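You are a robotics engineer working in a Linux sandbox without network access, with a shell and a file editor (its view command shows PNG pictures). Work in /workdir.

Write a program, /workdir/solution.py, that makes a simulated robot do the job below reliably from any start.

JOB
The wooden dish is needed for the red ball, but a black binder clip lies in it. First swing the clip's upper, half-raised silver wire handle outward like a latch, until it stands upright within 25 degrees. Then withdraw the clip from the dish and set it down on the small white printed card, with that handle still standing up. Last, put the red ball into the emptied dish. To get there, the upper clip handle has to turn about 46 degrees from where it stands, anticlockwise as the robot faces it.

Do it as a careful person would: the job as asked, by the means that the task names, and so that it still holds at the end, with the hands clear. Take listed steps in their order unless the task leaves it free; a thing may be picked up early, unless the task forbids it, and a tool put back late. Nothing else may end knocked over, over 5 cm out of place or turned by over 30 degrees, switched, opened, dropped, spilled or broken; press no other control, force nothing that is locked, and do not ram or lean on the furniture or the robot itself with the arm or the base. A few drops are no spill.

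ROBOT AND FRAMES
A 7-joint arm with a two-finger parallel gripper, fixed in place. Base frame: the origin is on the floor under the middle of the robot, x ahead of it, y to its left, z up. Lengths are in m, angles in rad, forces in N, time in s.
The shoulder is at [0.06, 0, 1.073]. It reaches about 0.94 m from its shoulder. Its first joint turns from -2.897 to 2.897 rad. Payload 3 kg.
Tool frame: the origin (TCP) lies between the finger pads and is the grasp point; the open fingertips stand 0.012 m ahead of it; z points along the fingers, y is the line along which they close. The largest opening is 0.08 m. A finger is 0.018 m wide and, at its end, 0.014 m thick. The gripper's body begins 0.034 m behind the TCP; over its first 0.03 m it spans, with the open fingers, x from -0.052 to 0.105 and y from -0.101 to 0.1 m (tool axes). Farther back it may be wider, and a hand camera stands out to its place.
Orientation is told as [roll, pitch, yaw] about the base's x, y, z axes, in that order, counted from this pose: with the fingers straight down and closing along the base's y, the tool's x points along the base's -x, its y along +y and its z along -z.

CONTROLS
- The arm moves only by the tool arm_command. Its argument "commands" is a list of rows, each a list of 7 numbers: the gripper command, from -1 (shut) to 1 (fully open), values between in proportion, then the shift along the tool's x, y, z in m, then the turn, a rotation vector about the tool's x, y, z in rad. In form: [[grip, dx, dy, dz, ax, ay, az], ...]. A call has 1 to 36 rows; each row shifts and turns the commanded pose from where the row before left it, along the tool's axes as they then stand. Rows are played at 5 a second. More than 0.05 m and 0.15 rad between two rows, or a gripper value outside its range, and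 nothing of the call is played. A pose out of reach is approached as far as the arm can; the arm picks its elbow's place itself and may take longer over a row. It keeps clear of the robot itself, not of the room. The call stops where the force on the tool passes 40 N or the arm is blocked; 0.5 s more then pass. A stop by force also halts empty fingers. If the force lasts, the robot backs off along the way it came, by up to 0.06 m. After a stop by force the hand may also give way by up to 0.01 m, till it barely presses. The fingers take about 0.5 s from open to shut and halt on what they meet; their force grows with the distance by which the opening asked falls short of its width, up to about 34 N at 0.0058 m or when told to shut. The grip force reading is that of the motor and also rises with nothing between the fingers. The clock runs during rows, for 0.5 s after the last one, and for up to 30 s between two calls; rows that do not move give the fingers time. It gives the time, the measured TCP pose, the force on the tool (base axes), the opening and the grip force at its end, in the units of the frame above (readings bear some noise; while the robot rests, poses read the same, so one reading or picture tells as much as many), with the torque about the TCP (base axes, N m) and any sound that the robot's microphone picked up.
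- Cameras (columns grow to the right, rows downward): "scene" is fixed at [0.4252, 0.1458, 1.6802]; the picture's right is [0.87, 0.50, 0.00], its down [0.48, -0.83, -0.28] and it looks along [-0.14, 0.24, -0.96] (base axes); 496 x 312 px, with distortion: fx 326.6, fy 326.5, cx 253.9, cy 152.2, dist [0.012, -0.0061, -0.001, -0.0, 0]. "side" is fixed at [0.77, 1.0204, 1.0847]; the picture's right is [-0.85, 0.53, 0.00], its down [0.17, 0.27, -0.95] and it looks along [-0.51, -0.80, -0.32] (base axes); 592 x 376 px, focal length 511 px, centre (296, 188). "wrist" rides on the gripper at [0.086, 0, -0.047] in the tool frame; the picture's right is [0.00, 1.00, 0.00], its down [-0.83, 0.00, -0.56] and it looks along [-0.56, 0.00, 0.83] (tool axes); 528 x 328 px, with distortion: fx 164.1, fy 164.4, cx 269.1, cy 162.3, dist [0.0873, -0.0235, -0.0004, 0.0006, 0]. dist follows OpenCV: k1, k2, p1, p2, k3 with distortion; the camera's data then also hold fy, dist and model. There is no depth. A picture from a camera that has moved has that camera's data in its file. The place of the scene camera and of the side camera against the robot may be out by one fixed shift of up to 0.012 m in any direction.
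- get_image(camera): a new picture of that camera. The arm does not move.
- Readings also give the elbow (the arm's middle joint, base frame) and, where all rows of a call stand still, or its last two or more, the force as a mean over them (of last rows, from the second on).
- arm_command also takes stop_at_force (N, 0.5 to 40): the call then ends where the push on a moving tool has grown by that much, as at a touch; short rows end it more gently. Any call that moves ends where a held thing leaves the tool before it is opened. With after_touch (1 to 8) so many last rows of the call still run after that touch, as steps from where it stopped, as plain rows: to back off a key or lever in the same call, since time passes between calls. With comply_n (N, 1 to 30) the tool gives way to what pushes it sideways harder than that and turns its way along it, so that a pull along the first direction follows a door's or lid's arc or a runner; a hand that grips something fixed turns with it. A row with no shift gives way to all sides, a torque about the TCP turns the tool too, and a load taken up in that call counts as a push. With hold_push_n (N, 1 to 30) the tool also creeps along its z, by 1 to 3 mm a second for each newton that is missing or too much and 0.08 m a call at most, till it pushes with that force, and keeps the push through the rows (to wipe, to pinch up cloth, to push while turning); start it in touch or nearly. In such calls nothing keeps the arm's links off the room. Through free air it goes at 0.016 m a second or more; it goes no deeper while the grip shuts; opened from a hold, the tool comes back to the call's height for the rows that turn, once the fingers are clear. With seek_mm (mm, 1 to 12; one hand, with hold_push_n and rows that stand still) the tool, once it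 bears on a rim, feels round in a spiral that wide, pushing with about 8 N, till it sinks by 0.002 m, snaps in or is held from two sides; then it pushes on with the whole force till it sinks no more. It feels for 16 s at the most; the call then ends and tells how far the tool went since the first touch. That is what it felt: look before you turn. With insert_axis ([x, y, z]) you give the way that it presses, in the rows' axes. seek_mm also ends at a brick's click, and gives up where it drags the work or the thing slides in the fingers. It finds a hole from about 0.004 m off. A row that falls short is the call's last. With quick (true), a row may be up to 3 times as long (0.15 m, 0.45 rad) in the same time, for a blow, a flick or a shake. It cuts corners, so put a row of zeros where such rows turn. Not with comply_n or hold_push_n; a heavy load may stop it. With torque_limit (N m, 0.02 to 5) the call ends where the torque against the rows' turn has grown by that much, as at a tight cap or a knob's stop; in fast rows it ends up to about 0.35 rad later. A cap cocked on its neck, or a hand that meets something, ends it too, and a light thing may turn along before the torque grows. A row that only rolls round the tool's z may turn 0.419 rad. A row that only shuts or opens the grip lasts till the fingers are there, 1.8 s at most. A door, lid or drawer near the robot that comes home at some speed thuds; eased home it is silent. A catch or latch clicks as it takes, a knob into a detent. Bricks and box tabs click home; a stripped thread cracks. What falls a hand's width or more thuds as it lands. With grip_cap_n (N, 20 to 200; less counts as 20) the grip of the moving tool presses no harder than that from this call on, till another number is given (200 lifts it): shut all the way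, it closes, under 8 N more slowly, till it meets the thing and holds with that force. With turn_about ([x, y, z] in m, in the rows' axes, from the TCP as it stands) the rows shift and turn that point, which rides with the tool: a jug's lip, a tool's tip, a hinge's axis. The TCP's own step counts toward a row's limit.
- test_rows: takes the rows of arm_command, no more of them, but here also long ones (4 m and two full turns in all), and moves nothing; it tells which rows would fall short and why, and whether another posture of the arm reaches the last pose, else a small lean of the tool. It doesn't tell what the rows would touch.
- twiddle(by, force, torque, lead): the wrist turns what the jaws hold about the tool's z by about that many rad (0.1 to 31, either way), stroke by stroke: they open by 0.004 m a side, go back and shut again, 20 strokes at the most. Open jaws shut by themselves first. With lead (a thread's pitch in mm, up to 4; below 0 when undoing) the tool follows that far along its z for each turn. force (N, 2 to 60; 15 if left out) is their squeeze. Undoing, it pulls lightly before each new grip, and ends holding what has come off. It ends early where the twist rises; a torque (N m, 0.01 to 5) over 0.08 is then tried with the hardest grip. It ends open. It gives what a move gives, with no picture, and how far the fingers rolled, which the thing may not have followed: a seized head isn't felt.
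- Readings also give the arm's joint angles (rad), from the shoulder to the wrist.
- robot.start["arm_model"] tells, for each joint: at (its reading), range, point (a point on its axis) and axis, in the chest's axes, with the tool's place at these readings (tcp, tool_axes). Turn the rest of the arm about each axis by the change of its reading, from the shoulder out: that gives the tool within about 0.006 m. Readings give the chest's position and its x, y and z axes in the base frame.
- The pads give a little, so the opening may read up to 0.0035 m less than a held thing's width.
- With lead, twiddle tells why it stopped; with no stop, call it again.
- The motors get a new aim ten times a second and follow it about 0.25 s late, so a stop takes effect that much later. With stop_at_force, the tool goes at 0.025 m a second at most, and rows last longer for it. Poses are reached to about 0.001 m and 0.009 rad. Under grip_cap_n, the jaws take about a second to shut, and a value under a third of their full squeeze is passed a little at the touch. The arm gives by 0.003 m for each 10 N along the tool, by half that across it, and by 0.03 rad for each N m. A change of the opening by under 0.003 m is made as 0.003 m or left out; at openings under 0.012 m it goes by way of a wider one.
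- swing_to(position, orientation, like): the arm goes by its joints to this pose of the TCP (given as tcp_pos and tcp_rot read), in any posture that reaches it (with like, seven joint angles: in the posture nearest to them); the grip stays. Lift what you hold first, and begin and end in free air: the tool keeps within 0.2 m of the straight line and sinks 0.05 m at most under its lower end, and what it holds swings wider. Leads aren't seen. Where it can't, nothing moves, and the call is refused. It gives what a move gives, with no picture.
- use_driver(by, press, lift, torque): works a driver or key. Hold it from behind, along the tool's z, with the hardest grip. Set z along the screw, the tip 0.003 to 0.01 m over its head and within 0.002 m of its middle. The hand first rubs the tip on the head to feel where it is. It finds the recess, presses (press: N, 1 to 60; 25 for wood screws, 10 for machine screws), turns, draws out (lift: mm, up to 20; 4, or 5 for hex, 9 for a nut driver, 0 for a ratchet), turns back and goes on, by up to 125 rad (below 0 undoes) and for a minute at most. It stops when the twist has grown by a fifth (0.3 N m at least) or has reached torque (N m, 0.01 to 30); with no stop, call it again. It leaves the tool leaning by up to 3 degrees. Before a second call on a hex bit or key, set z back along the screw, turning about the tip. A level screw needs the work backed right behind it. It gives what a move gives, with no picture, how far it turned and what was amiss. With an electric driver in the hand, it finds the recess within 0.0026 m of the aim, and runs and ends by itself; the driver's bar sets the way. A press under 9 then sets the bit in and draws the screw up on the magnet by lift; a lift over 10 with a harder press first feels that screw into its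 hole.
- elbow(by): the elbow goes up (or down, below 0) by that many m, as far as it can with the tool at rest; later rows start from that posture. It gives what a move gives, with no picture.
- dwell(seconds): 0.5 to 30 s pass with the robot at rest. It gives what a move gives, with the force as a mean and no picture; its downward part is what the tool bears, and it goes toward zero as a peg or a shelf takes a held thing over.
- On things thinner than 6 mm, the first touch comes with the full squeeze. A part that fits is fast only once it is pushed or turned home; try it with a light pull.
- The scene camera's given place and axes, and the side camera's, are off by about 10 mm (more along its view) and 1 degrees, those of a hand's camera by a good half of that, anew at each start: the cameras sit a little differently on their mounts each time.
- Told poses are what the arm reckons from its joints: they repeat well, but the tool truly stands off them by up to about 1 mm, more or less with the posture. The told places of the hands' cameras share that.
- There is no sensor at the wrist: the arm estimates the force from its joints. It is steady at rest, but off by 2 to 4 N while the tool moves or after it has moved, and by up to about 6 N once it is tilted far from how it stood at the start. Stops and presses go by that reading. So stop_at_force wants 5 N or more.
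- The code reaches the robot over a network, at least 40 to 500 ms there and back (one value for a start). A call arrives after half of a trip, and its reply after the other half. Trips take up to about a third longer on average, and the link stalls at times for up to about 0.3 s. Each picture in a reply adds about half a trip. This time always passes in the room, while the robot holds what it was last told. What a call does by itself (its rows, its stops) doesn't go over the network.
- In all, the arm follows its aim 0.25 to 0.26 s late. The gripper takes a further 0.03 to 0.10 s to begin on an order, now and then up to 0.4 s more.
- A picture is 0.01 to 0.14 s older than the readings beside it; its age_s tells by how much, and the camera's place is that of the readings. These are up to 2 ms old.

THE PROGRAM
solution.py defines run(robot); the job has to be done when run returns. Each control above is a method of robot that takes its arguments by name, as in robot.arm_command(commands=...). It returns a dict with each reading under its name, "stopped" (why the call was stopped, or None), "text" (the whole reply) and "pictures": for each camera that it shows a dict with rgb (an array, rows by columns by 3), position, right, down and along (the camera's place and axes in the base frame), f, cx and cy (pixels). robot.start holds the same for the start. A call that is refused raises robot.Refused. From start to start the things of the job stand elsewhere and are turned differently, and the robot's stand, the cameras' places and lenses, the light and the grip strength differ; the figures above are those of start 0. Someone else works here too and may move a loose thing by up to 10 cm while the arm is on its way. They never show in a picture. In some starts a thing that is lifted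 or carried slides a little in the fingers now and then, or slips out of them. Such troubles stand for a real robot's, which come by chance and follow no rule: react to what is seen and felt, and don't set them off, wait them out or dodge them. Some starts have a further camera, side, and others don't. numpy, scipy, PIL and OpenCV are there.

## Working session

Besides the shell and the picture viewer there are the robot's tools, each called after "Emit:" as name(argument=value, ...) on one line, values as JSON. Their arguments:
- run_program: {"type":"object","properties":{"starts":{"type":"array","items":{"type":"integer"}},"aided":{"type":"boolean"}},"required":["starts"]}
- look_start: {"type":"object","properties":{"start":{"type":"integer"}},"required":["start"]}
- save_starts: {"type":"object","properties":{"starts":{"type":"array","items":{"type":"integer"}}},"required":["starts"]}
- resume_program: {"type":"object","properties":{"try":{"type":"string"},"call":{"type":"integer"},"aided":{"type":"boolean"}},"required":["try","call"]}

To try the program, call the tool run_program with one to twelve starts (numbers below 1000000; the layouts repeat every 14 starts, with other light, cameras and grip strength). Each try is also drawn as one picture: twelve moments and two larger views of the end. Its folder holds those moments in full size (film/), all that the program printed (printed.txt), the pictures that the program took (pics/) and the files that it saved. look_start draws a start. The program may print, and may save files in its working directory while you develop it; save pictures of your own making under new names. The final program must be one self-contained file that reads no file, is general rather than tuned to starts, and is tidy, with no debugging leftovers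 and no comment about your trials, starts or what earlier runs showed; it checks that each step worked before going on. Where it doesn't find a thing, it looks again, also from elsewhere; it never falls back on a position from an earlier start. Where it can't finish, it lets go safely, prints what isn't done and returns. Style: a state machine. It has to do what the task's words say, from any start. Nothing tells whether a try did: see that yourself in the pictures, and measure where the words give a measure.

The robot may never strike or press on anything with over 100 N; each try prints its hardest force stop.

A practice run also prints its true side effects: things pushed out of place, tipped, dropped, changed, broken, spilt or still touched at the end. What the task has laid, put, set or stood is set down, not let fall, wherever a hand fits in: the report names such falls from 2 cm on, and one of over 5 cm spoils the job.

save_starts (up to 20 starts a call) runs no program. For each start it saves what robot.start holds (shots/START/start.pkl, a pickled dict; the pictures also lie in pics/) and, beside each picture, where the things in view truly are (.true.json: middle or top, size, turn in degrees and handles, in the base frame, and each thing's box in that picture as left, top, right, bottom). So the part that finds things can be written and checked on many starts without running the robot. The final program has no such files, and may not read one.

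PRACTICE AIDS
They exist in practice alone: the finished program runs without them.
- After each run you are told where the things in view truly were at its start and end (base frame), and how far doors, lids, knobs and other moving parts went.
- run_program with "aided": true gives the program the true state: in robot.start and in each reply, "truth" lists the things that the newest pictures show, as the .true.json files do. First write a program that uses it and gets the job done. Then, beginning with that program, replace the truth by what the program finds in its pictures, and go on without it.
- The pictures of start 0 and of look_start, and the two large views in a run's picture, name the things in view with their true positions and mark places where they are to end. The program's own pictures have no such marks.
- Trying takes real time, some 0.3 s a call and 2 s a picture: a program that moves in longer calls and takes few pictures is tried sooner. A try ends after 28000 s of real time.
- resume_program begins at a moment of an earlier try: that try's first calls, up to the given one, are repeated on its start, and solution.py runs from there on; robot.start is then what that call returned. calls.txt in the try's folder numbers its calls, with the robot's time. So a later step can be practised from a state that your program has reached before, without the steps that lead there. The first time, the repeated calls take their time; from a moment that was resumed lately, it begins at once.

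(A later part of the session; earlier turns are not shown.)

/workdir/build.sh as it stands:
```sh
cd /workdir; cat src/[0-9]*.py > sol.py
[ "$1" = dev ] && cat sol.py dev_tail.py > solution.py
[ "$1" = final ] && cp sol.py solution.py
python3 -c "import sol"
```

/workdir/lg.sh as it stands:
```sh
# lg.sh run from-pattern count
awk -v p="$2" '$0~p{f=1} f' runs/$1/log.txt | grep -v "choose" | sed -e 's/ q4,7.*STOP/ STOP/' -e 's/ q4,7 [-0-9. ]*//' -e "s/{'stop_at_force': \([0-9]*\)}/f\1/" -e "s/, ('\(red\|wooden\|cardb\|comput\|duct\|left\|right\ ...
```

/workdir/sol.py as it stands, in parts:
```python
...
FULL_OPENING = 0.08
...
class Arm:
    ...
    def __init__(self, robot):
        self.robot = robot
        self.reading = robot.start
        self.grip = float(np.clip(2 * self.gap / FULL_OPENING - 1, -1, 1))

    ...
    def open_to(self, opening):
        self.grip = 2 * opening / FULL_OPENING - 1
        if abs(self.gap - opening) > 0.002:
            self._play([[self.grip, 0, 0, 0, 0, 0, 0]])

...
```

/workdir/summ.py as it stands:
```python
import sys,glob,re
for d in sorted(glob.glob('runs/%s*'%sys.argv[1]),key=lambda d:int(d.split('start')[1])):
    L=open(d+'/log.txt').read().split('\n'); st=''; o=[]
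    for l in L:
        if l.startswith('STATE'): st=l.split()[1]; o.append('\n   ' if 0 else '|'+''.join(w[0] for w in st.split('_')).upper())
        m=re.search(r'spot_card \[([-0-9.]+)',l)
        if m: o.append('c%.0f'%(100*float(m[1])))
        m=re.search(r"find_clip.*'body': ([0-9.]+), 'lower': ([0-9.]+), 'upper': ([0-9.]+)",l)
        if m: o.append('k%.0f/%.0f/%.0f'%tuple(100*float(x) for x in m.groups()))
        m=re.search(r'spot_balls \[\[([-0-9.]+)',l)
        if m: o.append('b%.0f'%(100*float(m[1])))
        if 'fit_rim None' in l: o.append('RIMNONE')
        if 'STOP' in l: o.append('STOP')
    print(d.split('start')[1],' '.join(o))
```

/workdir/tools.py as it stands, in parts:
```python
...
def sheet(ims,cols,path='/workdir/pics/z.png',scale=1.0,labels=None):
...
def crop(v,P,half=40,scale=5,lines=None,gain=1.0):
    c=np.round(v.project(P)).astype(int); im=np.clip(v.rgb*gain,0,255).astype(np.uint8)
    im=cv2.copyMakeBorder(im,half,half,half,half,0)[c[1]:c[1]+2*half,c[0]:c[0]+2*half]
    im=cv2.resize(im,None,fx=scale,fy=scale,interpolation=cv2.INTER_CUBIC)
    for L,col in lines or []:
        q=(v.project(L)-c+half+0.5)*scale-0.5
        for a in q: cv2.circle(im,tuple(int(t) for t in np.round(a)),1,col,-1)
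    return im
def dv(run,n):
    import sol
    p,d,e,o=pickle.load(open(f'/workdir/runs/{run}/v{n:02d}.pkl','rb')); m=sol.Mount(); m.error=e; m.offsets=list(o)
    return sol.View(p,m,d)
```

Emit:
run_program(starts=[27,28,29,31,38,43,101,102,103,104,105,108], aided=true)

```text
start 27: the program ran to its end; ended at 6 s after 9 calls; force stops 0; side effects: none; picture: runs/010_start27/film.png
truly, at the start (base frame, m): upper clip handle middle [0.391, 0.698, 0.771], turned to 44.3 degrees (shut 0.0, open 145.0); binder clip middle [0.374, 0.714, 0.76], turned -135.0 degrees; white card middle [0.241, 0.448, 0.75], turned 70.0 degrees; red ball middle [0.581, 0.276, 0.773], turned -135.0 degrees; wooden dish top [0.389, 0.7, 0.754], turned -135.0 degrees; cardboard chute middle [0.353, 0.416, 0.792], turned -135.0 degrees; computer mouse middle [0.272, 0.258, 0.766], turned -143.0 degrees; left mouse button middle [0.297, 0.247, 0.774], slid to -0.0 (shut 0.0, open 0.001); mouse wheel middle [0.288, 0.238, 0.773], turned to 0.0 degrees (shut 0.0, open 360.0); right mouse button middle [0.277, 0.231, 0.774], slid to -0.0 (shut 0.0, open 0.001); duct tape roll middle [0.451, 0.335, 0.777], turned -135.0 degrees; cardboard sheet middle [0.499, 0.382, 0.751], turned -137.0 degrees; wooden dish middle [0.389, 0.7, 0.765], turned -135.0 degrees; lower clip handle middle [0.396, 0.693, 0.755], turned to 0.0 degrees (shut 0.0, open 176.0); binder clip jaw middle [0.375, 0.714, 0.761], turned to -0.0 degrees (shut 0.0, open 28.0)
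truly, at the end (base frame, m): upper clip handle middle [0.391, 0.698, 0.771], turned to 44.3 degrees (shut 0.0, open 145.0); binder clip middle [0.374, 0.714, 0.76], turned -135.0 degrees; white card middle [0.241, 0.448, 0.75], turned 70.0 degrees; red ball middle [0.581, 0.276, 0.773], turned -135.0 degrees; wooden dish top [0.389, 0.7, 0.754], turned -135.0 degrees; cardboard chute middle [0.353, 0.416, 0.792], turned -135.0 degrees; wooden dish middle [0.389, 0.7, 0.765], turned -135.0 degrees; lower clip handle middle [0.396, 0.693, 0.755], turned to 0.0 degrees (shut 0.0, open 176.0); binder clip jaw middle [0.375, 0.714, 0.761], turned to -0.0 degrees (shut 0.0, open 28.0); duct tape roll middle [0.451, 0.335, 0.777], turned -135.0 degrees; cardboard sheet middle [0.499, 0.382, 0.751], turned -137.0 degrees; computer mouse middle [0.272, 0.258, 0.766], turned -143.0 degrees; left mouse button middle [0.297, 0.247, 0.774], slid to -0.0 (shut 0.0, open 0.001); right mouse button middle [0.277, 0.231, 0.774], slid to -0.0 (shut 0.0, open 0.001); lamp shade middle [0.651, 0.757, 1.127], turned to -0.0 degrees (shut 0.0, open -35.0); white power cable middle [0.664, 0.579, 0.753]
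truly, parts that move: upper clip handle turns from 0 (shut) to 145 (open) degrees: 44.3 at the start, 44.3 to 44.3 on the way, 44.3 at the end; left mouse button slides from 0 (shut) to 1 (open) mm: -0 at the start, -0 to -0 on the way, -0 at the end; mouse wheel turns from 0 (shut) to 360 (open) degrees: 0 at the start, 0 to 0 on the way, 0 at the end; right mouse button slides from 0 (shut) to 1 (open) mm: -0 at the start, -0 to -0 on the way, -0 at the end; lower clip handle turns from 0 (shut) to 176 (open) degrees: 0 at the start, 0 to 0 on the way, 0 at the end; binder clip jaw turns from 0 (shut) to 28 (open) degrees: -0 at the start, -0 to -0 on the way, -0 at the end; lamp shade turns from 0 (shut) to -35 (open) degrees: -0 at the start, -0 to -0 on the way, -0 at the end
study_dish: 1.005 is not a number from -1 to 1
find_dish: 1.005 is not a number from -1 to 1
find_dish: 1.005 is not a number from -1 to 1
find_dish: 1.005 is not a number from -1 to 1
find_dish: 1.005 is not a number from -1 to 1
find_dish: 1.005 is not a number from -1 to 1
could not withdraw: 1.005 is not a number from -1 to 1
Not done: standing the clip's handle upright; setting the clip on the card; putting the ball into the dish

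start 28: the program ran to its end; ended at 136 s after 90 calls; force stops 0; side effects: none; picture: runs/010_start28/film.png
truly, at the start (base frame, m): upper clip handle middle [0.462, 0.627, 0.771], turned to 44.3 degrees (shut 0.0, open 145.0); binder clip middle [0.445, 0.644, 0.76], turned -135.0 degrees; white card middle [0.24, 0.412, 0.75], turned -149.0 degrees; red ball middle [0.652, 0.205, 0.773], turned -135.0 degrees; wooden dish top [0.46, 0.629, 0.754], turned -135.0 degrees; monitor power button middle [0.605, 0.017, 0.834], slid to -0.0 (shut 0.0, open 0.002); right mouse button middle [0.348, 0.161, 0.774], slid to -0.0 (shut 0.0, open 0.001); mouse wheel middle [0.359, 0.167, 0.773], turned to 0.0 degrees (shut 0.0, open 360.0); left mouse button middle [0.368, 0.176, 0.774], slid to -0.0 (shut 0.0, open 0.001); mouse receiver plug middle [0.548, 0.053, 0.767], turned -67.0 degrees; beige computer lid middle [0.595, 0.063, 0.781], turned -157.0 degrees; monitor screen middle [0.731, 0.11, 0.95], turned to -0.0 degrees (shut 0.0, open 16.0); computer mouse middle [0.343, 0.188, 0.766], turned -143.0 degrees; green mini computer middle [0.595, 0.063, 0.763], turned -157.0 degrees; duct tape roll middle [0.522, 0.264, 0.777], turned -135.0 degrees; card reader lead middle [0.651, -0.043, 0.763]
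truly, at the end (base frame, m): upper clip handle middle [0.246, 0.41, 0.772], turned to 89.0 degrees (shut 0.0, open 145.0); binder clip middle [0.239, 0.417, 0.757], turned -134.0 degrees; white card middle [0.24, 0.412, 0.75], turned -149.0 degrees; red ball middle [0.459, 0.629, 0.77], turned -11.0 degrees; wooden dish top [0.46, 0.629, 0.754], turned -135.0 degrees; binder clip jaw middle [0.239, 0.417, 0.758], turned to -0.0 degrees (shut 0.0, open 28.0); lower clip handle middle [0.261, 0.396, 0.751], turned to 0.0 degrees (shut 0.0, open 176.0); cardboard chute middle [0.424, 0.345, 0.792], turned -135.0 degrees; computer mouse middle [0.343, 0.188, 0.766], turned -143.0 degrees; left mouse button middle [0.368, 0.176, 0.774], slid to -0.0 (shut 0.0, open 0.001); right mouse button middle [0.348, 0.161, 0.774], slid to -0.0 (shut 0.0, open 0.001); duct tape roll middle [0.522, 0.264, 0.777], turned -135.0 degrees; wooden dish middle [0.46, 0.629, 0.765], turned -135.0 degrees
truly, parts that move: upper clip handle turns from 0 (shut) to 145 (open) degrees: 44.3 at the start, 44.3 to 89 on the way, 89 at the end; monitor power button slides from 0 (shut) to 2 (open) mm: -0 at the start, -0 to -0 on the way, -0 at the end; right mouse button slides from 0 (shut) to 1 (open) mm: -0 at the start, -0 to -0 on the way, -0 at the end; mouse wheel turns from 0 (shut) to 360 (open) degrees: 0 at the start, 0 to 0 on the way, 0 at the end; left mouse button slides from 0 (shut) to 1 (open) mm: -0 at the start, -0 to -0 on the way, -0 at the end; monitor screen turns from 0 (shut) to 16 (open) degrees: -0 at the start, -0 to -0 on the way, -0 at the end; binder clip jaw turns from 0 (shut) to 28 (open) degrees: -0 at the start, -0 to -0 on the way, -0 at the end; lower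 clip handle turns from 0 (shut) to 176 (open) degrees: 0 at the start, 0 to 0.1 on the way, 0 at the end
Done.

start 29: the program ran to its end; ended at 164 s after 113 calls; force stops 0; side effects: binder clip tipped; picture: runs/010_start29/film.png
truly, at the start (base frame, m): upper clip handle middle [0.497, 0.662, 0.771], turned to 44.3 degrees (shut 0.0, open 145.0); binder clip middle [0.481, 0.679, 0.76], turned -135.0 degrees; white card middle [0.541, 0.555, 0.75], turned -52.0 degrees; red ball middle [0.687, 0.24, 0.773], turned -135.0 degrees; wooden dish top [0.495, 0.665, 0.754], turned -135.0 degrees; cardboard chute middle [0.459, 0.381, 0.792], turned -135.0 degrees; computer mouse middle [0.379, 0.223, 0.766], turned -143.0 degrees; right mouse button middle [0.383, 0.196, 0.774], slid to -0.0 (shut 0.0, open 0.001); mouse wheel middle [0.394, 0.202, 0.773], turned to 0.0 degrees (shut 0.0, open 360.0); left mouse button middle [0.404, 0.212, 0.774], slid to -0.0 (shut 0.0, open 0.001)
truly, at the end (base frame, m): upper clip handle middle [0.5, 0.644, 0.785], turned to 85.6 degrees (shut 0.0, open 145.0); binder clip middle [0.5, 0.644, 0.767], turned -134.0 degrees; white card middle [0.541, 0.555, 0.75], turned -52.0 degrees; red ball middle [0.687, 0.24, 0.773], turned -135.0 degrees; wooden dish top [0.495, 0.665, 0.754], turned -135.0 degrees; lower clip handle middle [0.52, 0.625, 0.781], turned to -0.0 degrees (shut 0.0, open 176.0); binder clip jaw middle [0.5, 0.644, 0.767], turned to -0.0 degrees (shut 0.0, open 28.0); wooden dish middle [0.495, 0.665, 0.765], turned -135.0 degrees; cardboard chute middle [0.459, 0.381, 0.792], turned -135.0 degrees; lamp shade middle [0.758, 0.721, 1.127], turned to -0.0 degrees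 (shut 0.0, open -35.0); cardboard sheet middle [0.605, 0.346, 0.751], turned -137.0 degrees; duct tape roll middle [0.557, 0.3, 0.777], turned -135.0 degrees; white power cable middle [0.77, 0.544, 0.753]; three-pin coupler middle [0.795, 0.422, 0.751], turned -95.0 degrees; three-pin plug middle [0.794, 0.41, 0.751], turned -5.0 degrees; white power plug middle [0.812, 0.41, 0.763], turned -170.0 degrees
truly, parts that move: upper clip handle turns from 0 (shut) to 145 (open) degrees: 44.3 at the start, 44.3 to 88.7 on the way, 85.6 at the end; right mouse button slides from 0 (shut) to 1 (open) mm: -0 at the start, -0 to -0 on the way, -0 at the end; mouse wheel turns from 0 (shut) to 360 (open) degrees: 0 at the start, 0 to 0 on the way, 0 at the end; left mouse button slides from 0 (shut) to 1 (open) mm: -0 at the start, -0 to -0 on the way, -0 at the end; binder clip jaw turns from 0 (shut) to 28 (open) degrees: -0 at the start, -0 to -0 on the way, -0 at the end; lower clip handle turns from 0 (shut) to 176 (open) degrees: 0 at the start, 0 to 0 on the way, -0 at the end; lamp shade turns from 0 (shut) to -35 (open) degrees: -0 at the start, -0 to -0 on the way, -0 at the end
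carry_clip: a move was stopped: stopped in row 6: the held thing left the tool; the commanded pose is now the measured one
inspect_clip: the clip does not lie flat where it should be
inspect_clip: the clip does not lie flat where it should be
inspect_clip: the clip does not lie flat where it should be
inspect_clip: the clip does not lie flat where it should be
inspect_clip: the clip does not lie flat where it should be
Not done: setting the clip on the card; putting the ball into the dish

start 31: the program ran to its end; ended at 142 s after 91 calls; force stops 0; side effects: none; picture: runs/010_start31/film.png
truly, at the start (base frame, m): upper clip handle middle [0.497, 0.662, 0.771], turned to 44.3 degrees (shut 0.0, open 145.0); binder clip middle [0.481, 0.679, 0.76], turned -135.0 degrees; white card middle [0.341, 0.516, 0.75], turned 168.0 degrees; red ball middle [0.687, 0.24, 0.773], turned -135.0 degrees; wooden dish top [0.495, 0.665, 0.754], turned -135.0 degrees
truly, at the end (base frame, m): upper clip handle middle [0.343, 0.523, 0.772], turned to 84.2 degrees (shut 0.0, open 145.0); binder clip middle [0.34, 0.511, 0.757], turned -11.0 degrees; white card middle [0.341, 0.516, 0.75], turned 168.0 degrees; red ball middle [0.493, 0.666, 0.77], turned -12.0 degrees; wooden dish top [0.494, 0.666, 0.754], turned -135.0 degrees; binder clip jaw middle [0.34, 0.512, 0.758], turned to -0.0 degrees (shut 0.0, open 28.0); lower clip handle middle [0.346, 0.542, 0.751], turned to 0.1 degrees (shut 0.0, open 176.0); cardboard chute middle [0.459, 0.381, 0.792], turned -135.0 degrees; wooden dish middle [0.494, 0.666, 0.765], turned -135.0 degrees; computer mouse middle [0.379, 0.223, 0.766], turned -143.0 degrees; left mouse button middle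 [0.404, 0.212, 0.774], slid to -0.0 (shut 0.0, open 0.001); right mouse button middle [0.383, 0.196, 0.774], slid to -0.0 (shut 0.0, open 0.001); duct tape roll middle [0.557, 0.3, 0.777], turned -135.0 degrees; cardboard sheet middle [0.605, 0.346, 0.751], turned -137.0 degrees
truly, parts that move: upper clip handle turns from 0 (shut) to 145 (open) degrees: 44.3 at the start, 44.1 to 84.6 on the way, 84.2 at the end; binder clip jaw turns from 0 (shut) to 28 (open) degrees: -0 at the start, -0 to -0 on the way, -0 at the end; lower clip handle turns from 0 (shut) to 176 (open) degrees: 0 at the start, 0 to 0.1 on the way, 0.1 at the end; lamp shade turns from 0 (shut) to -35 (open) degrees: -0 at the start, -0 to -0 on the way, -0 at the end; left mouse button slides from 0 (shut) to 1 (open) mm: -0 at the start, -0 to -0 on the way, -0 at the end; right mouse button slides from 0 (shut) to 1 (open) mm: -0 at the start, -0 to -0 on the way, -0 at the end; mouse wheel turns from 0 (shut) to 360 (open) degrees: 0 at the start, 0 to 0 on the way, 0 at the end; monitor screen turns from 0 (shut) to 16 (open) degrees: -0 at the start, -0 to -0 on the way, -0 at the end
Done.

start 38: the program ran to its end; ended at 212 s after 129 calls; force stops 0; side effects: none; picture: runs/010_start38/film.png
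truly, at the start (base frame, m): upper clip handle middle [0.462, 0.698, 0.771], turned to 44.3 degrees (shut 0.0, open 145.0); binder clip middle [0.445, 0.714, 0.76], turned -135.0 degrees; white card middle [0.124, 0.472, 0.75], turned 49.0 degrees; red ball middle [0.652, 0.276, 0.773], turned -135.0 degrees; wooden dish top [0.459, 0.7, 0.754], turned -135.0 degrees; monitor power button middle [0.605, 0.088, 0.834], slid to -0.0 (shut 0.0, open 0.002); monitor screen middle [0.731, 0.18, 0.95], turned to -0.0 degrees (shut 0.0, open 16.0); beige computer lid middle [0.595, 0.134, 0.781], turned -157.0 degrees; mouse receiver plug middle [0.548, 0.124, 0.767], turned -67.0 degrees; green mini computer middle [0.595, 0.134, 0.763], turned -157.0 degrees; left mouse button middle [0.368, 0.247, 0.774], slid to -0.0 (shut 0.0, open 0.001); mouse wheel middle [0.359, 0.238, 0.773], turned to 0.0 degrees (shut 0.0, open 360.0); right mouse button middle [0.348, 0.231, 0.774], slid to -0.0 (shut 0.0, open 0.001); video plug middle [0.636, 0.113, 0.766], turned 23.0 degrees; computer power plug middle [0.647, 0.143, 0.766], turned -67.0 degrees; duct tape roll middle [0.522, 0.335, 0.777], turned -135.0 degrees
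truly, at the end (base frame, m): upper clip handle middle [0.12, 0.477, 0.772], turned to 87.0 degrees (shut 0.0, open 145.0); binder clip middle [0.128, 0.469, 0.757], turned 49.0 degrees; white card middle [0.124, 0.472, 0.75], turned 49.0 degrees; red ball middle [0.458, 0.699, 0.77], turned -9.0 degrees; wooden dish top [0.459, 0.7, 0.754], turned -135.0 degrees; binder clip jaw middle [0.128, 0.47, 0.758], turned to -0.0 degrees (shut 0.0, open 28.0); lower clip handle middle [0.105, 0.49, 0.751], turned to 0.0 degrees (shut 0.0, open 176.0); cardboard chute middle [0.424, 0.416, 0.792], turned -135.0 degrees; computer mouse middle [0.343, 0.259, 0.766], turned -143.0 degrees; right mouse button middle [0.348, 0.231, 0.774], slid to -0.0 (shut 0.0, open 0.001); left mouse button middle [0.368, 0.247, 0.774], slid to -0.0 (shut 0.0, open 0.001)
truly, parts that move: upper clip handle turns from 0 (shut) to 145 (open) degrees: 44.3 at the start, 43.9 to 87.5 on the way, 87 at the end; monitor power button slides from 0 (shut) to 2 (open) mm: -0 at the start, -0 to -0 on the way, -0 at the end; monitor screen turns from 0 (shut) to 16 (open) degrees: -0 at the start, -0 to -0 on the way, -0 at the end; left mouse button slides from 0 (shut) to 1 (open) mm: -0 at the start, -0 to -0 on the way, -0 at the end; mouse wheel turns from 0 (shut) to 360 (open) degrees: 0 at the start, 0 to 0 on the way, 0 at the end; right mouse button slides from 0 (shut) to 1 (open) mm: -0 at the start, -0 to -0 on the way, -0 at the end; binder clip jaw turns from 0 (shut) to 28 (open) degrees: -0 at the start, -0 to -0 on the way, -0 at the end; lower clip handle turns from 0 (shut) to 176 (open) degrees: 0 at the start, 0 to 0.2 on the way, 0 at the end
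carry_clip: a move was stopped: stopped in row 20: the held thing left the tool; the commanded pose is now the measured one
Done.

start 43: the program ran to its end; ended at 7 s after 9 calls; force stops 0; side effects: none; picture: runs/010_start43/film.png
truly, at the start (base frame, m): upper clip handle middle [0.497, 0.662, 0.771], turned to 44.3 degrees (shut 0.0, open 145.0); binder clip middle [0.481, 0.679, 0.76], turned -135.0 degrees; white card middle [0.541, 0.555, 0.75], turned -52.0 degrees; red ball middle [0.687, 0.24, 0.773], turned -135.0 degrees; wooden dish top [0.495, 0.665, 0.754], turned -135.0 degrees; monitor power button middle [0.64, 0.053, 0.834], slid to -0.0 (shut 0.0, open 0.002); mouse receiver plug middle [0.583, 0.089, 0.767], turned -67.0 degrees; beige computer lid middle [0.631, 0.098, 0.781], turned -157.0 degrees; mouse wheel middle [0.394, 0.202, 0.773], turned to 0.0 degrees (shut 0.0, open 360.0); right mouse button middle [0.383, 0.196, 0.774], slid to -0.0 (shut 0.0, open 0.001); left mouse button middle [0.404, 0.212, 0.774], slid to -0.0 (shut 0.0, open 0.001); green mini computer middle [0.631, 0.098, 0.763], turned -157.0 degrees; video plug middle [0.671, 0.077, 0.766], turned 23.0 degrees; computer mouse middle [0.379, 0.223, 0.766], turned -143.0 degrees; computer power plug middle [0.683, 0.107, 0.766], turned -67.0 degrees; monitor screen middle [0.766, 0.145, 0.95], turned to -0.0 degrees (shut 0.0, open 16.0)
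truly, at the end (base frame, m): upper clip handle middle [0.497, 0.662, 0.771], turned to 44.3 degrees (shut 0.0, open 145.0); binder clip middle [0.481, 0.679, 0.76], turned -135.0 degrees; white card middle [0.541, 0.555, 0.75], turned -52.0 degrees; red ball middle [0.687, 0.24, 0.773], turned -135.0 degrees; wooden dish top [0.495, 0.665, 0.754], turned -135.0 degrees; cardboard chute middle [0.459, 0.381, 0.792], turned -135.0 degrees; wooden dish middle [0.495, 0.665, 0.765], turned -135.0 degrees; binder clip jaw middle [0.481, 0.679, 0.761], turned to -0.0 degrees (shut 0.0, open 28.0); lower clip handle middle [0.502, 0.657, 0.755], turned to 0.0 degrees (shut 0.0, open 176.0); duct tape roll middle [0.557, 0.3, 0.777], turned -135.0 degrees; cardboard sheet middle [0.605, 0.346, 0.751], turned -137.0 degrees; computer mouse middle [0.379, 0.223, 0.766], turned -143.0 degrees; left mouse button middle [0.404, 0.212, 0.774], slid to -0.0 (shut 0.0, open 0.001); right mouse button middle [0.383, 0.196, 0.774], slid to -0.0 (shut 0.0, open 0.001); white power cable middle [0.77, 0.544, 0.753]
truly, parts that move: upper clip handle turns from 0 (shut) to 145 (open) degrees: 44.3 at the start, 44.3 to 44.3 on the way, 44.3 at the end; monitor power button slides from 0 (shut) to 2 (open) mm: -0 at the start, -0 to -0 on the way, -0 at the end; mouse wheel turns from 0 (shut) to 360 (open) degrees: 0 at the start, 0 to 0 on the way, 0 at the end; right mouse button slides from 0 (shut) to 1 (open) mm: -0 at the start, -0 to -0 on the way, -0 at the end; left mouse button slides from 0 (shut) to 1 (open) mm: -0 at the start, -0 to -0 on the way, -0 at the end; monitor screen turns from 0 (shut) to 16 (open) degrees: -0 at the start, -0 to -0 on the way, -0 at the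 end; binder clip jaw turns from 0 (shut) to 28 (open) degrees: -0 at the start, -0 to -0 on the way, -0 at the end; lower clip handle turns from 0 (shut) to 176 (open) degrees: 0 at the start, 0 to 0 on the way, 0 at the end
study_dish: 1.0025 is not a number from -1 to 1
find_dish: 1.0025 is not a number from -1 to 1
find_dish: 1.0025 is not a number from -1 to 1
find_dish: 1.0025 is not a number from -1 to 1
find_dish: 1.0025 is not a number from -1 to 1
find_dish: 1.0025 is not a number from -1 to 1
could not withdraw: 1.0025 is not a number from -1 to 1
Not done: standing the clip's handle upright; setting the clip on the card; putting the ball into the dish

start 101: the program ran to its end; ended at 152 s after 92 calls; force stops 0; side effects: none; picture: runs/010_start101/film.png
truly, at the start (base frame, m): upper clip handle middle [0.497, 0.662, 0.771], turned to 44.3 degrees (shut 0.0, open 145.0); binder clip middle [0.481, 0.679, 0.76], turned -135.0 degrees; white card middle [0.342, 0.515, 0.75], turned 168.0 degrees; red ball middle [0.687, 0.24, 0.773], turned -135.0 degrees; wooden dish top [0.495, 0.665, 0.754], turned -135.0 degrees
truly, at the end (base frame, m): upper clip handle middle [0.342, 0.52, 0.772], turned to 88.9 degrees (shut 0.0, open 145.0); binder clip middle [0.338, 0.511, 0.757], turned -21.0 degrees; white card middle [0.342, 0.515, 0.75], turned 168.0 degrees; red ball middle [0.494, 0.665, 0.77], turned -13.0 degrees; wooden dish top [0.494, 0.665, 0.754], turned -135.0 degrees; binder clip jaw middle [0.338, 0.511, 0.758], turned to -0.0 degrees (shut 0.0, open 28.0); lower clip handle middle [0.349, 0.539, 0.751], turned to 0.0 degrees (shut 0.0, open 176.0); cardboard chute middle [0.459, 0.381, 0.792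], turned -135.0 degrees; computer mouse middle [0.379, 0.223, 0.766], turned -143.0 degrees; wooden dish middle [0.494, 0.665, 0.765], turned -135.0 degrees; left mouse button middle [0.404, 0.212, 0.774], slid to -0.0 (shut 0.0, open 0.001); mouse wheel middle [0.394, 0.202, 0.773], turned to 0.0 degrees (shut 0.0, open 360.0); right mouse button middle [0.383, 0.196, 0.774], slid to -0.0 (shut 0.0, open 0.001); duct tape roll middle [0.557, 0.3, 0.777], turned -135.0 degrees; cardboard sheet middle [0.605, 0.346, 0.751], turned -137.0 degrees
truly, parts that move: upper clip handle turns from 0 (shut) to 145 (open) degrees: 44.3 at the start, 44.2 to 88.9 on the way, 88.9 at the end; binder clip jaw turns from 0 (shut) to 28 (open) degrees: -0 at the start, -0 to -0 on the way, -0 at the end; lower clip handle turns from 0 (shut) to 176 (open) degrees: 0 at the start, 0 to 0.1 on the way, 0 at the end; left mouse button slides from 0 (shut) to 1 (open) mm: -0 at the start, -0 to -0 on the way, -0 at the end; right mouse button slides from 0 (shut) to 1 (open) mm: -0 at the start, -0 to -0 on the way, -0 at the end; mouse wheel turns from 0 (shut) to 360 (open) degrees: 0 at the start, 0 to 0 on the way, 0 at the end; monitor screen turns from 0 (shut) to 16 (open) degrees: -0 at the start, -0 to -0 on the way, -0 at the end
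Done.

start 102: the program ran to its end; ended at 176 s after 89 calls; force stops 0; side effects: none; picture: runs/010_start102/film.png
truly, at the start (base frame, m): upper clip handle middle [0.427, 0.592, 0.771], turned to 44.3 degrees (shut 0.0, open 145.0); binder clip middle [0.41, 0.608, 0.76], turned -135.0 degrees; white card middle [0.262, 0.519, 0.75], turned -28.0 degrees; red ball middle [0.616, 0.17, 0.773], turned -135.0 degrees; wooden dish top [0.424, 0.594, 0.754], turned -135.0 degrees; cardboard chute middle [0.388, 0.31, 0.792], turned -135.0 degrees; duct tape roll middle [0.487, 0.229, 0.777], turned -135.0 degrees; left mouse button middle [0.333, 0.141, 0.774], slid to -0.0 (shut 0.0, open 0.001); mouse wheel middle [0.324, 0.132, 0.773], turned to 0.0 degrees (shut 0.0, open 360.0); computer mouse middle [0.308, 0.152, 0.766], turned -143.0 degrees; right mouse button middle [0.312, 0.125, 0.774], slid to -0.0 (shut 0.0, open 0.001); cardboard sheet middle [0.534, 0.276, 0.751], turned -137.0 degrees; brown ball seat middle [0.616, 0.17, 0.755], turned -93.0 degrees; monitor screen middle [0.696, 0.074, 0.95], turned to -0.0 degrees (shut 0.0, open 16.0); mouse receiver plug middle [0.513, 0.018, 0.767], turned -67.0 degrees; beige computer lid middle [0.56, 0.028, 0.781], turned -157.0 degrees
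truly, at the end (base frame, m): upper clip handle middle [0.265, 0.524, 0.772], turned to 87.7 degrees (shut 0.0, open 145.0); binder clip middle [0.26, 0.515, 0.757], turned -30.0 degrees; white card middle [0.262, 0.519, 0.75], turned -28.0 degrees; red ball middle [0.423, 0.592, 0.77], turned -11.0 degrees; wooden dish top [0.424, 0.594, 0.754], turned -135.0 degrees; binder clip jaw middle [0.26, 0.515, 0.758], turned to -0.0 degrees (shut 0.0, open 28.0); lower clip handle middle [0.275, 0.542, 0.751], turned to 0.0 degrees (shut 0.0, open 176.0); cardboard chute middle [0.388, 0.31, 0.792], turned -135.0 degrees; wooden dish middle [0.424, 0.594, 0.765], turned -135.0 degrees; computer mouse middle [0.308, 0.152, 0.766], turned -143.0 degrees; duct tape roll middle [0.487, 0.229, 0.777], turned -135.0 degrees; left mouse button middle [0.333, 0.141, 0.774], slid to -0.0 (shut 0.0, open 0.001); mouse wheel middle [0.324, 0.132, 0.773], turned to 0.0 degrees (shut 0.0, open 360.0); right mouse button middle [0.312, 0.125, 0.774], slid to -0.0 (shut 0.0, open 0.001); cardboard sheet middle [0.534, 0.276, 0.751], turned -137.0 degrees
truly, parts that move: upper clip handle turns from 0 (shut) to 145 (open) degrees: 44.3 at the start, 44.1 to 87.9 on the way, 87.7 at the end; left mouse button slides from 0 (shut) to 1 (open) mm: -0 at the start, -0 to -0 on the way, -0 at the end; mouse wheel turns from 0 (shut) to 360 (open) degrees: 0 at the start, 0 to 0 on the way, 0 at the end; right mouse button slides from 0 (shut) to 1 (open) mm: -0 at the start, -0 to -0 on the way, -0 at the end; monitor screen turns from 0 (shut) to 16 (open) degrees: -0 at the start, -0 to -0 on the way, -0 at the end; binder clip jaw turns from 0 (shut) to 28 (open) degrees: -0 at the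 start, -0 to -0 on the way, -0 at the end; lower clip handle turns from 0 (shut) to 176 (open) degrees: 0 at the start, 0 to 0.1 on the way, 0 at the end; lamp shade turns from 0 (shut) to -35 (open) degrees: -0 at the start, -0 to -0 on the way, -0 at the end
Done.

start 103: the program ran to its end; ended at 154 s after 90 calls; force stops 0; side effects: none; picture: runs/010_start103/film.png
truly, at the start (base frame, m): upper clip handle middle [0.391, 0.698, 0.771], turned to 44.3 degrees (shut 0.0, open 145.0); binder clip middle [0.374, 0.714, 0.76], turned -135.0 degrees; white card middle [0.211, 0.617, 0.75], turned -3.0 degrees; red ball middle [0.581, 0.276, 0.773], turned -135.0 degrees; wooden dish top [0.389, 0.7, 0.754], turned -135.0 degrees; monitor power button middle [0.534, 0.088, 0.834], slid to -0.0 (shut 0.0, open 0.002); monitor screen middle [0.66, 0.18, 0.95], turned to -0.0 degrees (shut 0.0, open 16.0); mouse receiver plug middle [0.477, 0.124, 0.767], turned -67.0 degrees; beige computer lid middle [0.525, 0.134, 0.781], turned -157.0 degrees; left mouse button middle [0.297, 0.247, 0.774], slid to -0.0 (shut 0.0, open 0.001); mouse wheel middle [0.288, 0.238, 0.773], turned to 0.0 degrees (shut 0.0, open 360.0); right mouse button middle [0.277, 0.231, 0.774], slid to -0.0 (shut 0.0, open 0.001); green mini computer middle [0.525, 0.134, 0.763], turned -157.0 degrees; video plug middle [0.565, 0.113, 0.766], turned 23.0 degrees; computer power plug middle [0.577, 0.143, 0.766], turned -67.0 degrees; computer mouse middle [0.272, 0.258, 0.766], turned -143.0 degrees
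truly, at the end (base frame, m): upper clip handle middle [0.211, 0.621, 0.772], turned to 87.2 degrees (shut 0.0, open 145.0); binder clip middle [0.211, 0.611, 0.757], turned 0.0 degrees; white card middle [0.211, 0.617, 0.75], turned -3.0 degrees; red ball middle [0.389, 0.7, 0.77], turned -5.0 degrees; wooden dish top [0.389, 0.7, 0.754], turned -135.0 degrees; binder clip jaw middle [0.211, 0.611, 0.758], turned to -0.0 degrees (shut 0.0, open 28.0); lower clip handle middle [0.211, 0.642, 0.751], turned to 0.2 degrees (shut 0.0, open 176.0); cardboard chute middle [0.353, 0.416, 0.792], turned -135.0 degrees; wooden dish middle [0.389, 0.7, 0.765], turned -135.0 degrees; computer mouse middle [0.272, 0.258, 0.766], turned -143.0 degrees
truly, parts that move: upper clip handle turns from 0 (shut) to 145 (open) degrees: 44.3 at the start, 44.2 to 87.7 on the way, 87.2 at the end; monitor power button slides from 0 (shut) to 2 (open) mm: -0 at the start, -0 to -0 on the way, -0 at the end; monitor screen turns from 0 (shut) to 16 (open) degrees: -0 at the start, -0 to -0 on the way, -0 at the end; left mouse button slides from 0 (shut) to 1 (open) mm: -0 at the start, -0 to -0 on the way, -0 at the end; mouse wheel turns from 0 (shut) to 360 (open) degrees: 0 at the start, 0 to 0 on the way, 0 at the end; right mouse button slides from 0 (shut) to 1 (open) mm: -0 at the start, -0 to -0 on the way, -0 at the end; lower clip handle turns from 0 (shut) to 176 (open) degrees: 0 at the start, 0 to 0.2 on the way, 0.2 at the end; binder clip jaw turns from 0 (shut) to 28 (open) degrees: -0 at the start, -0 to -0 on the way, -0 at the end
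Done.

start 104: the program ran to its end; ended at 134 s after 89 calls; force stops 0; side effects: none; picture: runs/010_start104/film.png
truly, at the start (base frame, m): upper clip handle middle [0.391, 0.698, 0.771], turned to 44.3 degrees (shut 0.0, open 145.0); binder clip middle [0.374, 0.714, 0.76], turned -135.0 degrees; white card middle [0.266, 0.664, 0.75], turned -81.0 degrees; red ball middle [0.581, 0.276, 0.773], turned -135.0 degrees; wooden dish top [0.389, 0.7, 0.754], turned -135.0 degrees; cardboard chute middle [0.353, 0.416, 0.792], turned -135.0 degrees; computer mouse middle [0.272, 0.258, 0.766], turned -143.0 degrees; left mouse button middle [0.297, 0.247, 0.774], slid to -0.0 (shut 0.0, open 0.001); mouse wheel middle [0.288, 0.238, 0.773], turned to 0.0 degrees (shut 0.0, open 360.0); right mouse button middle [0.277, 0.231, 0.774], slid to -0.0 (shut 0.0, open 0.001); duct tape roll middle [0.451, 0.335, 0.777], turned -135.0 degrees; cardboard sheet middle [0.499, 0.382, 0.751], turned -137.0 degrees; mouse receiver plug middle [0.477, 0.124, 0.767], turned -67.0 degrees; beige computer lid middle [0.525, 0.134, 0.781], turned -157.0 degrees; brown ball seat middle [0.581, 0.276, 0.755], turned -93.0 degrees; green mini computer middle [0.525, 0.134, 0.763], turned -157.0 degrees
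truly, at the end (base frame, m): upper clip handle middle [0.271, 0.664, 0.772], turned to 89.4 degrees (shut 0.0, open 145.0); binder clip middle [0.261, 0.663, 0.757], turned -85.0 degrees; white card middle [0.266, 0.664, 0.75], turned -81.0 degrees; red ball middle [0.389, 0.699, 0.77], turned -4.0 degrees; wooden dish top [0.389, 0.7, 0.754], turned -135.0 degrees; binder clip jaw middle [0.261, 0.663, 0.758], turned to -0.0 degrees (shut 0.0, open 28.0); lower clip handle middle [0.292, 0.666, 0.751], turned to 0.0 degrees (shut 0.0, open 176.0); wooden dish middle [0.389, 0.7, 0.765], turned -135.0 degrees; cardboard chute middle [0.353, 0.416, 0.792], turned -135.0 degrees; duct tape roll middle [0.451, 0.335, 0.777], turned -135.0 degrees; cardboard sheet middle [0.499, 0.382, 0.751], turned -137.0 degrees; computer mouse middle [0.272, 0.258, 0.766], turned -143.0 degrees; left mouse button middle [0.297, 0.247, 0.774], slid to -0.0 (shut 0.0, open 0.001); lamp shade middle [0.651, 0.757, 1.127], turned to -0.0 degrees (shut 0.0, open -35.0)
truly, parts that move: upper clip handle turns from 0 (shut) to 145 (open) degrees: 44.3 at the start, 44.2 to 89.4 on the way, 89.4 at the end; left mouse button slides from 0 (shut) to 1 (open) mm: -0 at the start, -0 to -0 on the way, -0 at the end; mouse wheel turns from 0 (shut) to 360 (open) degrees: 0 at the start, 0 to 0 on the way, 0 at the end; right mouse button slides from 0 (shut) to 1 (open) mm: -0 at the start, -0 to -0 on the way, -0 at the end; lower clip handle turns from 0 (shut) to 176 (open) degrees: 0 at the start, 0 to 0.1 on the way, 0 at the end; binder clip jaw turns from 0 (shut) to 28 (open) degrees: -0 at the start, -0 to -0 on the way, -0 at the end; lamp shade turns from 0 (shut) to -35 (open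) degrees: -0 at the start, -0 to -0 on the way, -0 at the end; monitor screen turns from 0 (shut) to 16 (open) degrees: -0 at the start, -0 to -0 on the way, -0 at the end
Done.

start 105: the program ran to its end; ended at 161 s after 90 calls; force stops 0; side effects: none; picture: runs/010_start105/film.png
truly, at the start (base frame, m): upper clip handle middle [0.462, 0.627, 0.771], turned to 44.3 degrees (shut 0.0, open 145.0); binder clip middle [0.445, 0.644, 0.76], turned -135.0 degrees; white card middle [0.159, 0.354, 0.75], turned 70.0 degrees; red ball middle [0.652, 0.205, 0.773], turned -135.0 degrees; wooden dish top [0.459, 0.629, 0.754], turned -135.0 degrees; cardboard chute middle [0.424, 0.346, 0.792], turned -135.0 degrees; computer mouse middle [0.343, 0.188, 0.766], turned -143.0 degrees; left mouse button middle [0.368, 0.176, 0.774], slid to -0.0 (shut 0.0, open 0.001); right mouse button middle [0.348, 0.161, 0.774], slid to -0.0 (shut 0.0, open 0.001); duct tape roll middle [0.522, 0.264, 0.777], turned -135.0 degrees; cardboard sheet middle [0.57, 0.311, 0.751], turned -137.0 degrees; wooden dish middle [0.459, 0.629, 0.765], turned -135.0 degrees; binder clip jaw middle [0.445, 0.644, 0.761], turned to -0.0 degrees (shut 0.0, open 28.0); lower clip handle middle [0.467, 0.622, 0.755], turned to 0.0 degrees (shut 0.0, open 176.0)
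truly, at the end (base frame, m): upper clip handle middle [0.164, 0.354, 0.772], turned to 88.5 degrees (shut 0.0, open 145.0); binder clip middle [0.156, 0.359, 0.757], turned -119.0 degrees; white card middle [0.159, 0.354, 0.75], turned 70.0 degrees; red ball middle [0.458, 0.629, 0.77], turned -12.0 degrees; wooden dish top [0.459, 0.629, 0.754], turned -135.0 degrees; binder clip jaw middle [0.156, 0.359, 0.758], turned to -0.0 degrees (shut 0.0, open 28.0); lower clip handle middle [0.182, 0.344, 0.751], turned to 0.0 degrees (shut 0.0, open 176.0); computer mouse middle [0.343, 0.188, 0.766], turned -143.0 degrees; cardboard chute middle [0.424, 0.346, 0.792], turned -135.0 degrees; right mouse button middle [0.348, 0.161, 0.774], slid to -0.0 (shut 0.0, open 0.001); left mouse button middle [0.368, 0.176, 0.774], slid to -0.0 (shut 0.0, open 0.001); duct tape roll middle [0.522, 0.264, 0.777], turned -135.0 degrees
truly, parts that move: upper clip handle turns from 0 (shut) to 145 (open) degrees: 44.3 at the start, 44.2 to 88.5 on the way, 88.5 at the end; left mouse button slides from 0 (shut) to 1 (open) mm: -0 at the start, -0 to -0 on the way, -0 at the end; right mouse button slides from 0 (shut) to 1 (open) mm: -0 at the start, -0 to -0 on the way, -0 at the end; binder clip jaw turns from 0 (shut) to 28 (open) degrees: -0 at the start, -0 to -0 on the way, -0 at the end; lower clip handle turns from 0 (shut) to 176 (open) degrees: 0 at the start, 0 to 0.2 on the way, 0 at the end; lamp shade turns from 0 (shut) to -35 (open) degrees: -0 at the start, -0 to -0 on the way, -0 at the end; mouse wheel turns from 0 (shut) to 360 (open) degrees: 0 at the start, 0 to 0 on the way, 0 at the end; monitor screen turns from 0 (shut) to 16 (open) degrees: -0 at the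 start, -0 to -0 on the way, -0 at the end
Done.

start 108: the program ran to its end; ended at 9 s after 9 calls; force stops 0; side effects: none; picture: runs/010_start108/film.png
truly, at the start (base frame, m): upper clip handle middle [0.462, 0.698, 0.771], turned to 44.3 degrees (shut 0.0, open 145.0); binder clip middle [0.445, 0.714, 0.76], turned -135.0 degrees; white card middle [0.124, 0.472, 0.75], turned 49.0 degrees; red ball middle [0.652, 0.276, 0.773], turned -135.0 degrees; wooden dish top [0.459, 0.7, 0.754], turned -135.0 degrees; cardboard chute middle [0.424, 0.416, 0.792], turned -135.0 degrees; computer mouse middle [0.343, 0.259, 0.766], turned -143.0 degrees; right mouse button middle [0.348, 0.231, 0.774], slid to -0.0 (shut 0.0, open 0.001); left mouse button middle [0.368, 0.247, 0.774], slid to -0.0 (shut 0.0, open 0.001)
truly, at the end (base frame, m): upper clip handle middle [0.462, 0.698, 0.771], turned to 44.3 degrees (shut 0.0, open 145.0); binder clip middle [0.445, 0.714, 0.76], turned -135.0 degrees; white card middle [0.124, 0.472, 0.75], turned 49.0 degrees; red ball middle [0.652, 0.276, 0.773], turned -135.0 degrees; wooden dish top [0.459, 0.7, 0.754], turned -135.0 degrees; cardboard chute middle [0.424, 0.416, 0.792], turned -135.0 degrees; wooden dish middle [0.459, 0.7, 0.765], turned -135.0 degrees; lower clip handle middle [0.467, 0.693, 0.755], turned to 0.0 degrees (shut 0.0, open 176.0); binder clip jaw middle [0.445, 0.714, 0.761], turned to -0.0 degrees (shut 0.0, open 28.0); duct tape roll middle [0.522, 0.335, 0.777], turned -135.0 degrees; cardboard sheet middle [0.57, 0.382, 0.751], turned -137.0 degrees; computer mouse middle [0.343, 0.259, 0.766], turned -143.0 degrees; left mouse button middle [0.368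, 0.247, 0.774], slid to -0.0 (shut 0.0, open 0.001); white power cable middle [0.734, 0.579, 0.753]; right mouse button middle [0.348, 0.231, 0.774], slid to -0.0 (shut 0.0, open 0.001); three-pin coupler middle [0.76, 0.457, 0.751], turned -95.0 degrees
truly, parts that move: upper clip handle turns from 0 (shut) to 145 (open) degrees: 44.3 at the start, 44.3 to 44.3 on the way, 44.3 at the end; right mouse button slides from 0 (shut) to 1 (open) mm: -0 at the start, -0 to -0 on the way, -0 at the end; left mouse button slides from 0 (shut) to 1 (open) mm: -0 at the start, -0 to -0 on the way, -0 at the end; lower clip handle turns from 0 (shut) to 176 (open) degrees: 0 at the start, 0 to 0 on the way, 0 at the end; binder clip jaw turns from 0 (shut) to 28 (open) degrees: -0 at the start, -0 to -0 on the way, -0 at the end
study_dish: 1.0025 is not a number from -1 to 1
find_dish: 1.0025 is not a number from -1 to 1
find_dish: 1.0025 is not a number from -1 to 1
find_dish: 1.0025 is not a number from -1 to 1
find_dish: 1.0025 is not a number from -1 to 1
find_dish: 1.0025 is not a number from -1 to 1
could not withdraw: 1.0025 is not a number from -1 to 1
Not done: standing the clip's handle upright; setting the clip on the card; putting the ball into the dish
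```

```bash
cd /workdir
python3 - <<'EOF'
p='src/60_arm.py'; s=open(p).read()
s=s.replace("self.grip = 2 * opening / FULL_OPENING - 1","self.grip = min(2 * opening / FULL_OPENING - 1, 1.0)")
s=s.replace("self.grip = float(np.clip(2 * self.gap / FULL_OPENING - 1, -1, 1))","self.grip = 1.0")
open(p,'w').write(s)
EOF
sh build.sh dev; sh lg.sh 010_start29 "STATE carry_clip" 24; cat runs/010_start29/calls.txt | sed -n 30,48p | cut -c1-100; cat > t.py <<'EOF'
from tools import *
from sol import *
ims=[]
for n in (13,14,15,16,17,18):
    v=dv('010_start29',n); ims.append(crop(v,np.array([.5,.644,.77]),60,4))
sheet(ims,3)
EOF
python3 t.py
```

```text
STATE carry_clip t 67.8 table 0.7495
  move 14 {} Pose([0.5113 0.6228 0.8229] yaw -7 lean [ 0. -0.]) gap 0.0 F [-1.9, 1.3, -0.4] STOP stopped in row 6: the held thing left the tool; the commanded pose is now the measured one 
  move 1 {} Pose([0.5115 0.6227 0.823 ] yaw -7 lean [ 0. -0.]) gap 0.034 F [-0.9, 0.8, -0.2]
  move 4 {} Pose([0.5115 0.6225 0.8495] yaw -7 lean [ 0. -0.]) gap 0.034 F [-2.2, 1.6, -0.5]
STATE seek_clip t 75.3 table 0.7495
  move 5 {} Pose([0.5074 0.6231 0.8697] yaw -15 lean [ 4. 14.]) gap 0.034 F [-1.1, 1.2, -0.1]
  picture 13 [('upper cl', [0.508, 0.636, 0.771], 85.6, None), ('binder c', [0.5, 0.644, 0.767], -134.0, 37), ('white ca', [0.541, 0.555, 0.75], -52.0, 0), ('binder c', [0.49, 0.653, 0.764], -0.0, None)]
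  move 26 {} Pose([0.5    0.6294 0.8695] yaw 125 lean [-12.  -8.]) gap 0.034 F [-0.6, 0.4, 0.6]
  picture 14 [('upper cl', [0.508, 0.636, 0.771], 85.6, None), ('binder c', [0.5, 0.644, 0.767], -134.0, 37), ('white ca', [0.541, 0.555, 0.75], -52.0, 0), ('binder c', [0.49, 0.653, 0.764], -0.0, None)]
     fit_rim [0.4946 0.6646 0.7772]
     find_clip Clip([0.504  0.6421 0.7523] yaw 4.8 tilt 0.0 handle 94.6 {'body': 0.46, 'lower': 0.13, 'upper': 0.35})
STATE inspect_clip t 83.5 table 0.7495
  move 5 {} Pose([0.506  0.6406 0.8504] yaw 135 lean [-0. -0.]) gap 0.034 F [-1.8, 1.0, -0.4]
  picture 15 [('upper cl', [0.508, 0.636, 0.771], 85.6, None), ('binder c', [0.5, 0.644, 0.767], -134.0, 37), ('white ca', [0.541, 0.555, 0.75], -52.0, 0), ('binder c', [0.49, 0.653, 0.764], -0.0, None)]
  move 13 {} Pose([0.5024 0.6406 0.8491] yaw 55 lean [0. 0.]) gap 0.034 F [-0.7, 1.4, 1.4]
  picture 16 [('upper cl', [0.508, 0.636, 0.771], 85.6, None), ('binder c', [0.5, 0.644, 0.767], -134.0, 37), ('white ca', [0.541, 0.555, 0.75], -52.0, 0), ('binder c', [0.49, 0.653, 0.764], -0.0, None)]
     find_clip Clip([0.4789 0.6367 0.7571] yaw -175.9 tilt 0.0 handle 145.3 {'body': 0.51, 'lower': 0.07, 'upper': 0.17})
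  move 1 {} Pose([0.5025 0.6406 0.8492] yaw 55 lean [0. 0.]) gap 0.042 F [-0.7, 1.4, 1.4]
  move 2 {} Pose([0.5025 0.6406 0.8492] yaw 55 lean [0. 0.]) gap 0.042 F [-0.7, 1.4, 1.5]
STATE seek_clip t 92.2 table 0.7495
  move 14 {} Pose([0.4969 0.6394 0.8704] yaw -14 lean [ 3. 15.]) gap 0.042 F [0.5, 0.8, -2.8]
  picture 17 [('upper cl', [0.508, 0.636, 0.771], 85.6, None), ('binder c', [0.5, 0.644, 0.767], -134.0, 37), ('white ca', [0.541, 0.555, 0.75], -52.0, 0), ('binder c', [0.49, 0.653, 0.764], -0.0, None)]
  move 26 {} Pose([0.4895 0.6453 0.8699] yaw 126 lean [-12.  -9.]) gap 0.042 F [-0.7, 0.0, -0.9]
  picture 18 [('upper cl', [0.508, 0.636, 0.771], 85.6, None), ('binder c', [0.5, 0.644, 0.767], -134.0, 37), ('white ca', [0.541, 0.555, 0.75], -52.0, 0), ('binder c', [0.49, 0.653, 0.764], -0.0, None)]
30 42.2 s get_image
31 47.3 s test_rows
32 51.0 s arm_command
33 51.1 s get_image
34 51.7 s test_rows
35 55.2 s arm_command
36 55.3 s get_image
37 55.9 s test_rows
38 60.8 s arm_command
39 60.9 s get_image
40 64.1 s arm_command
41 65.5 s arm_command
42 67.8 s arm_command
43 68.0 s get_image
44 68.3 s test_rows
45 70.2 s arm_command
46 72.8 s dwell
47 73.9 s arm_command
48 75.3 s arm_command
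```

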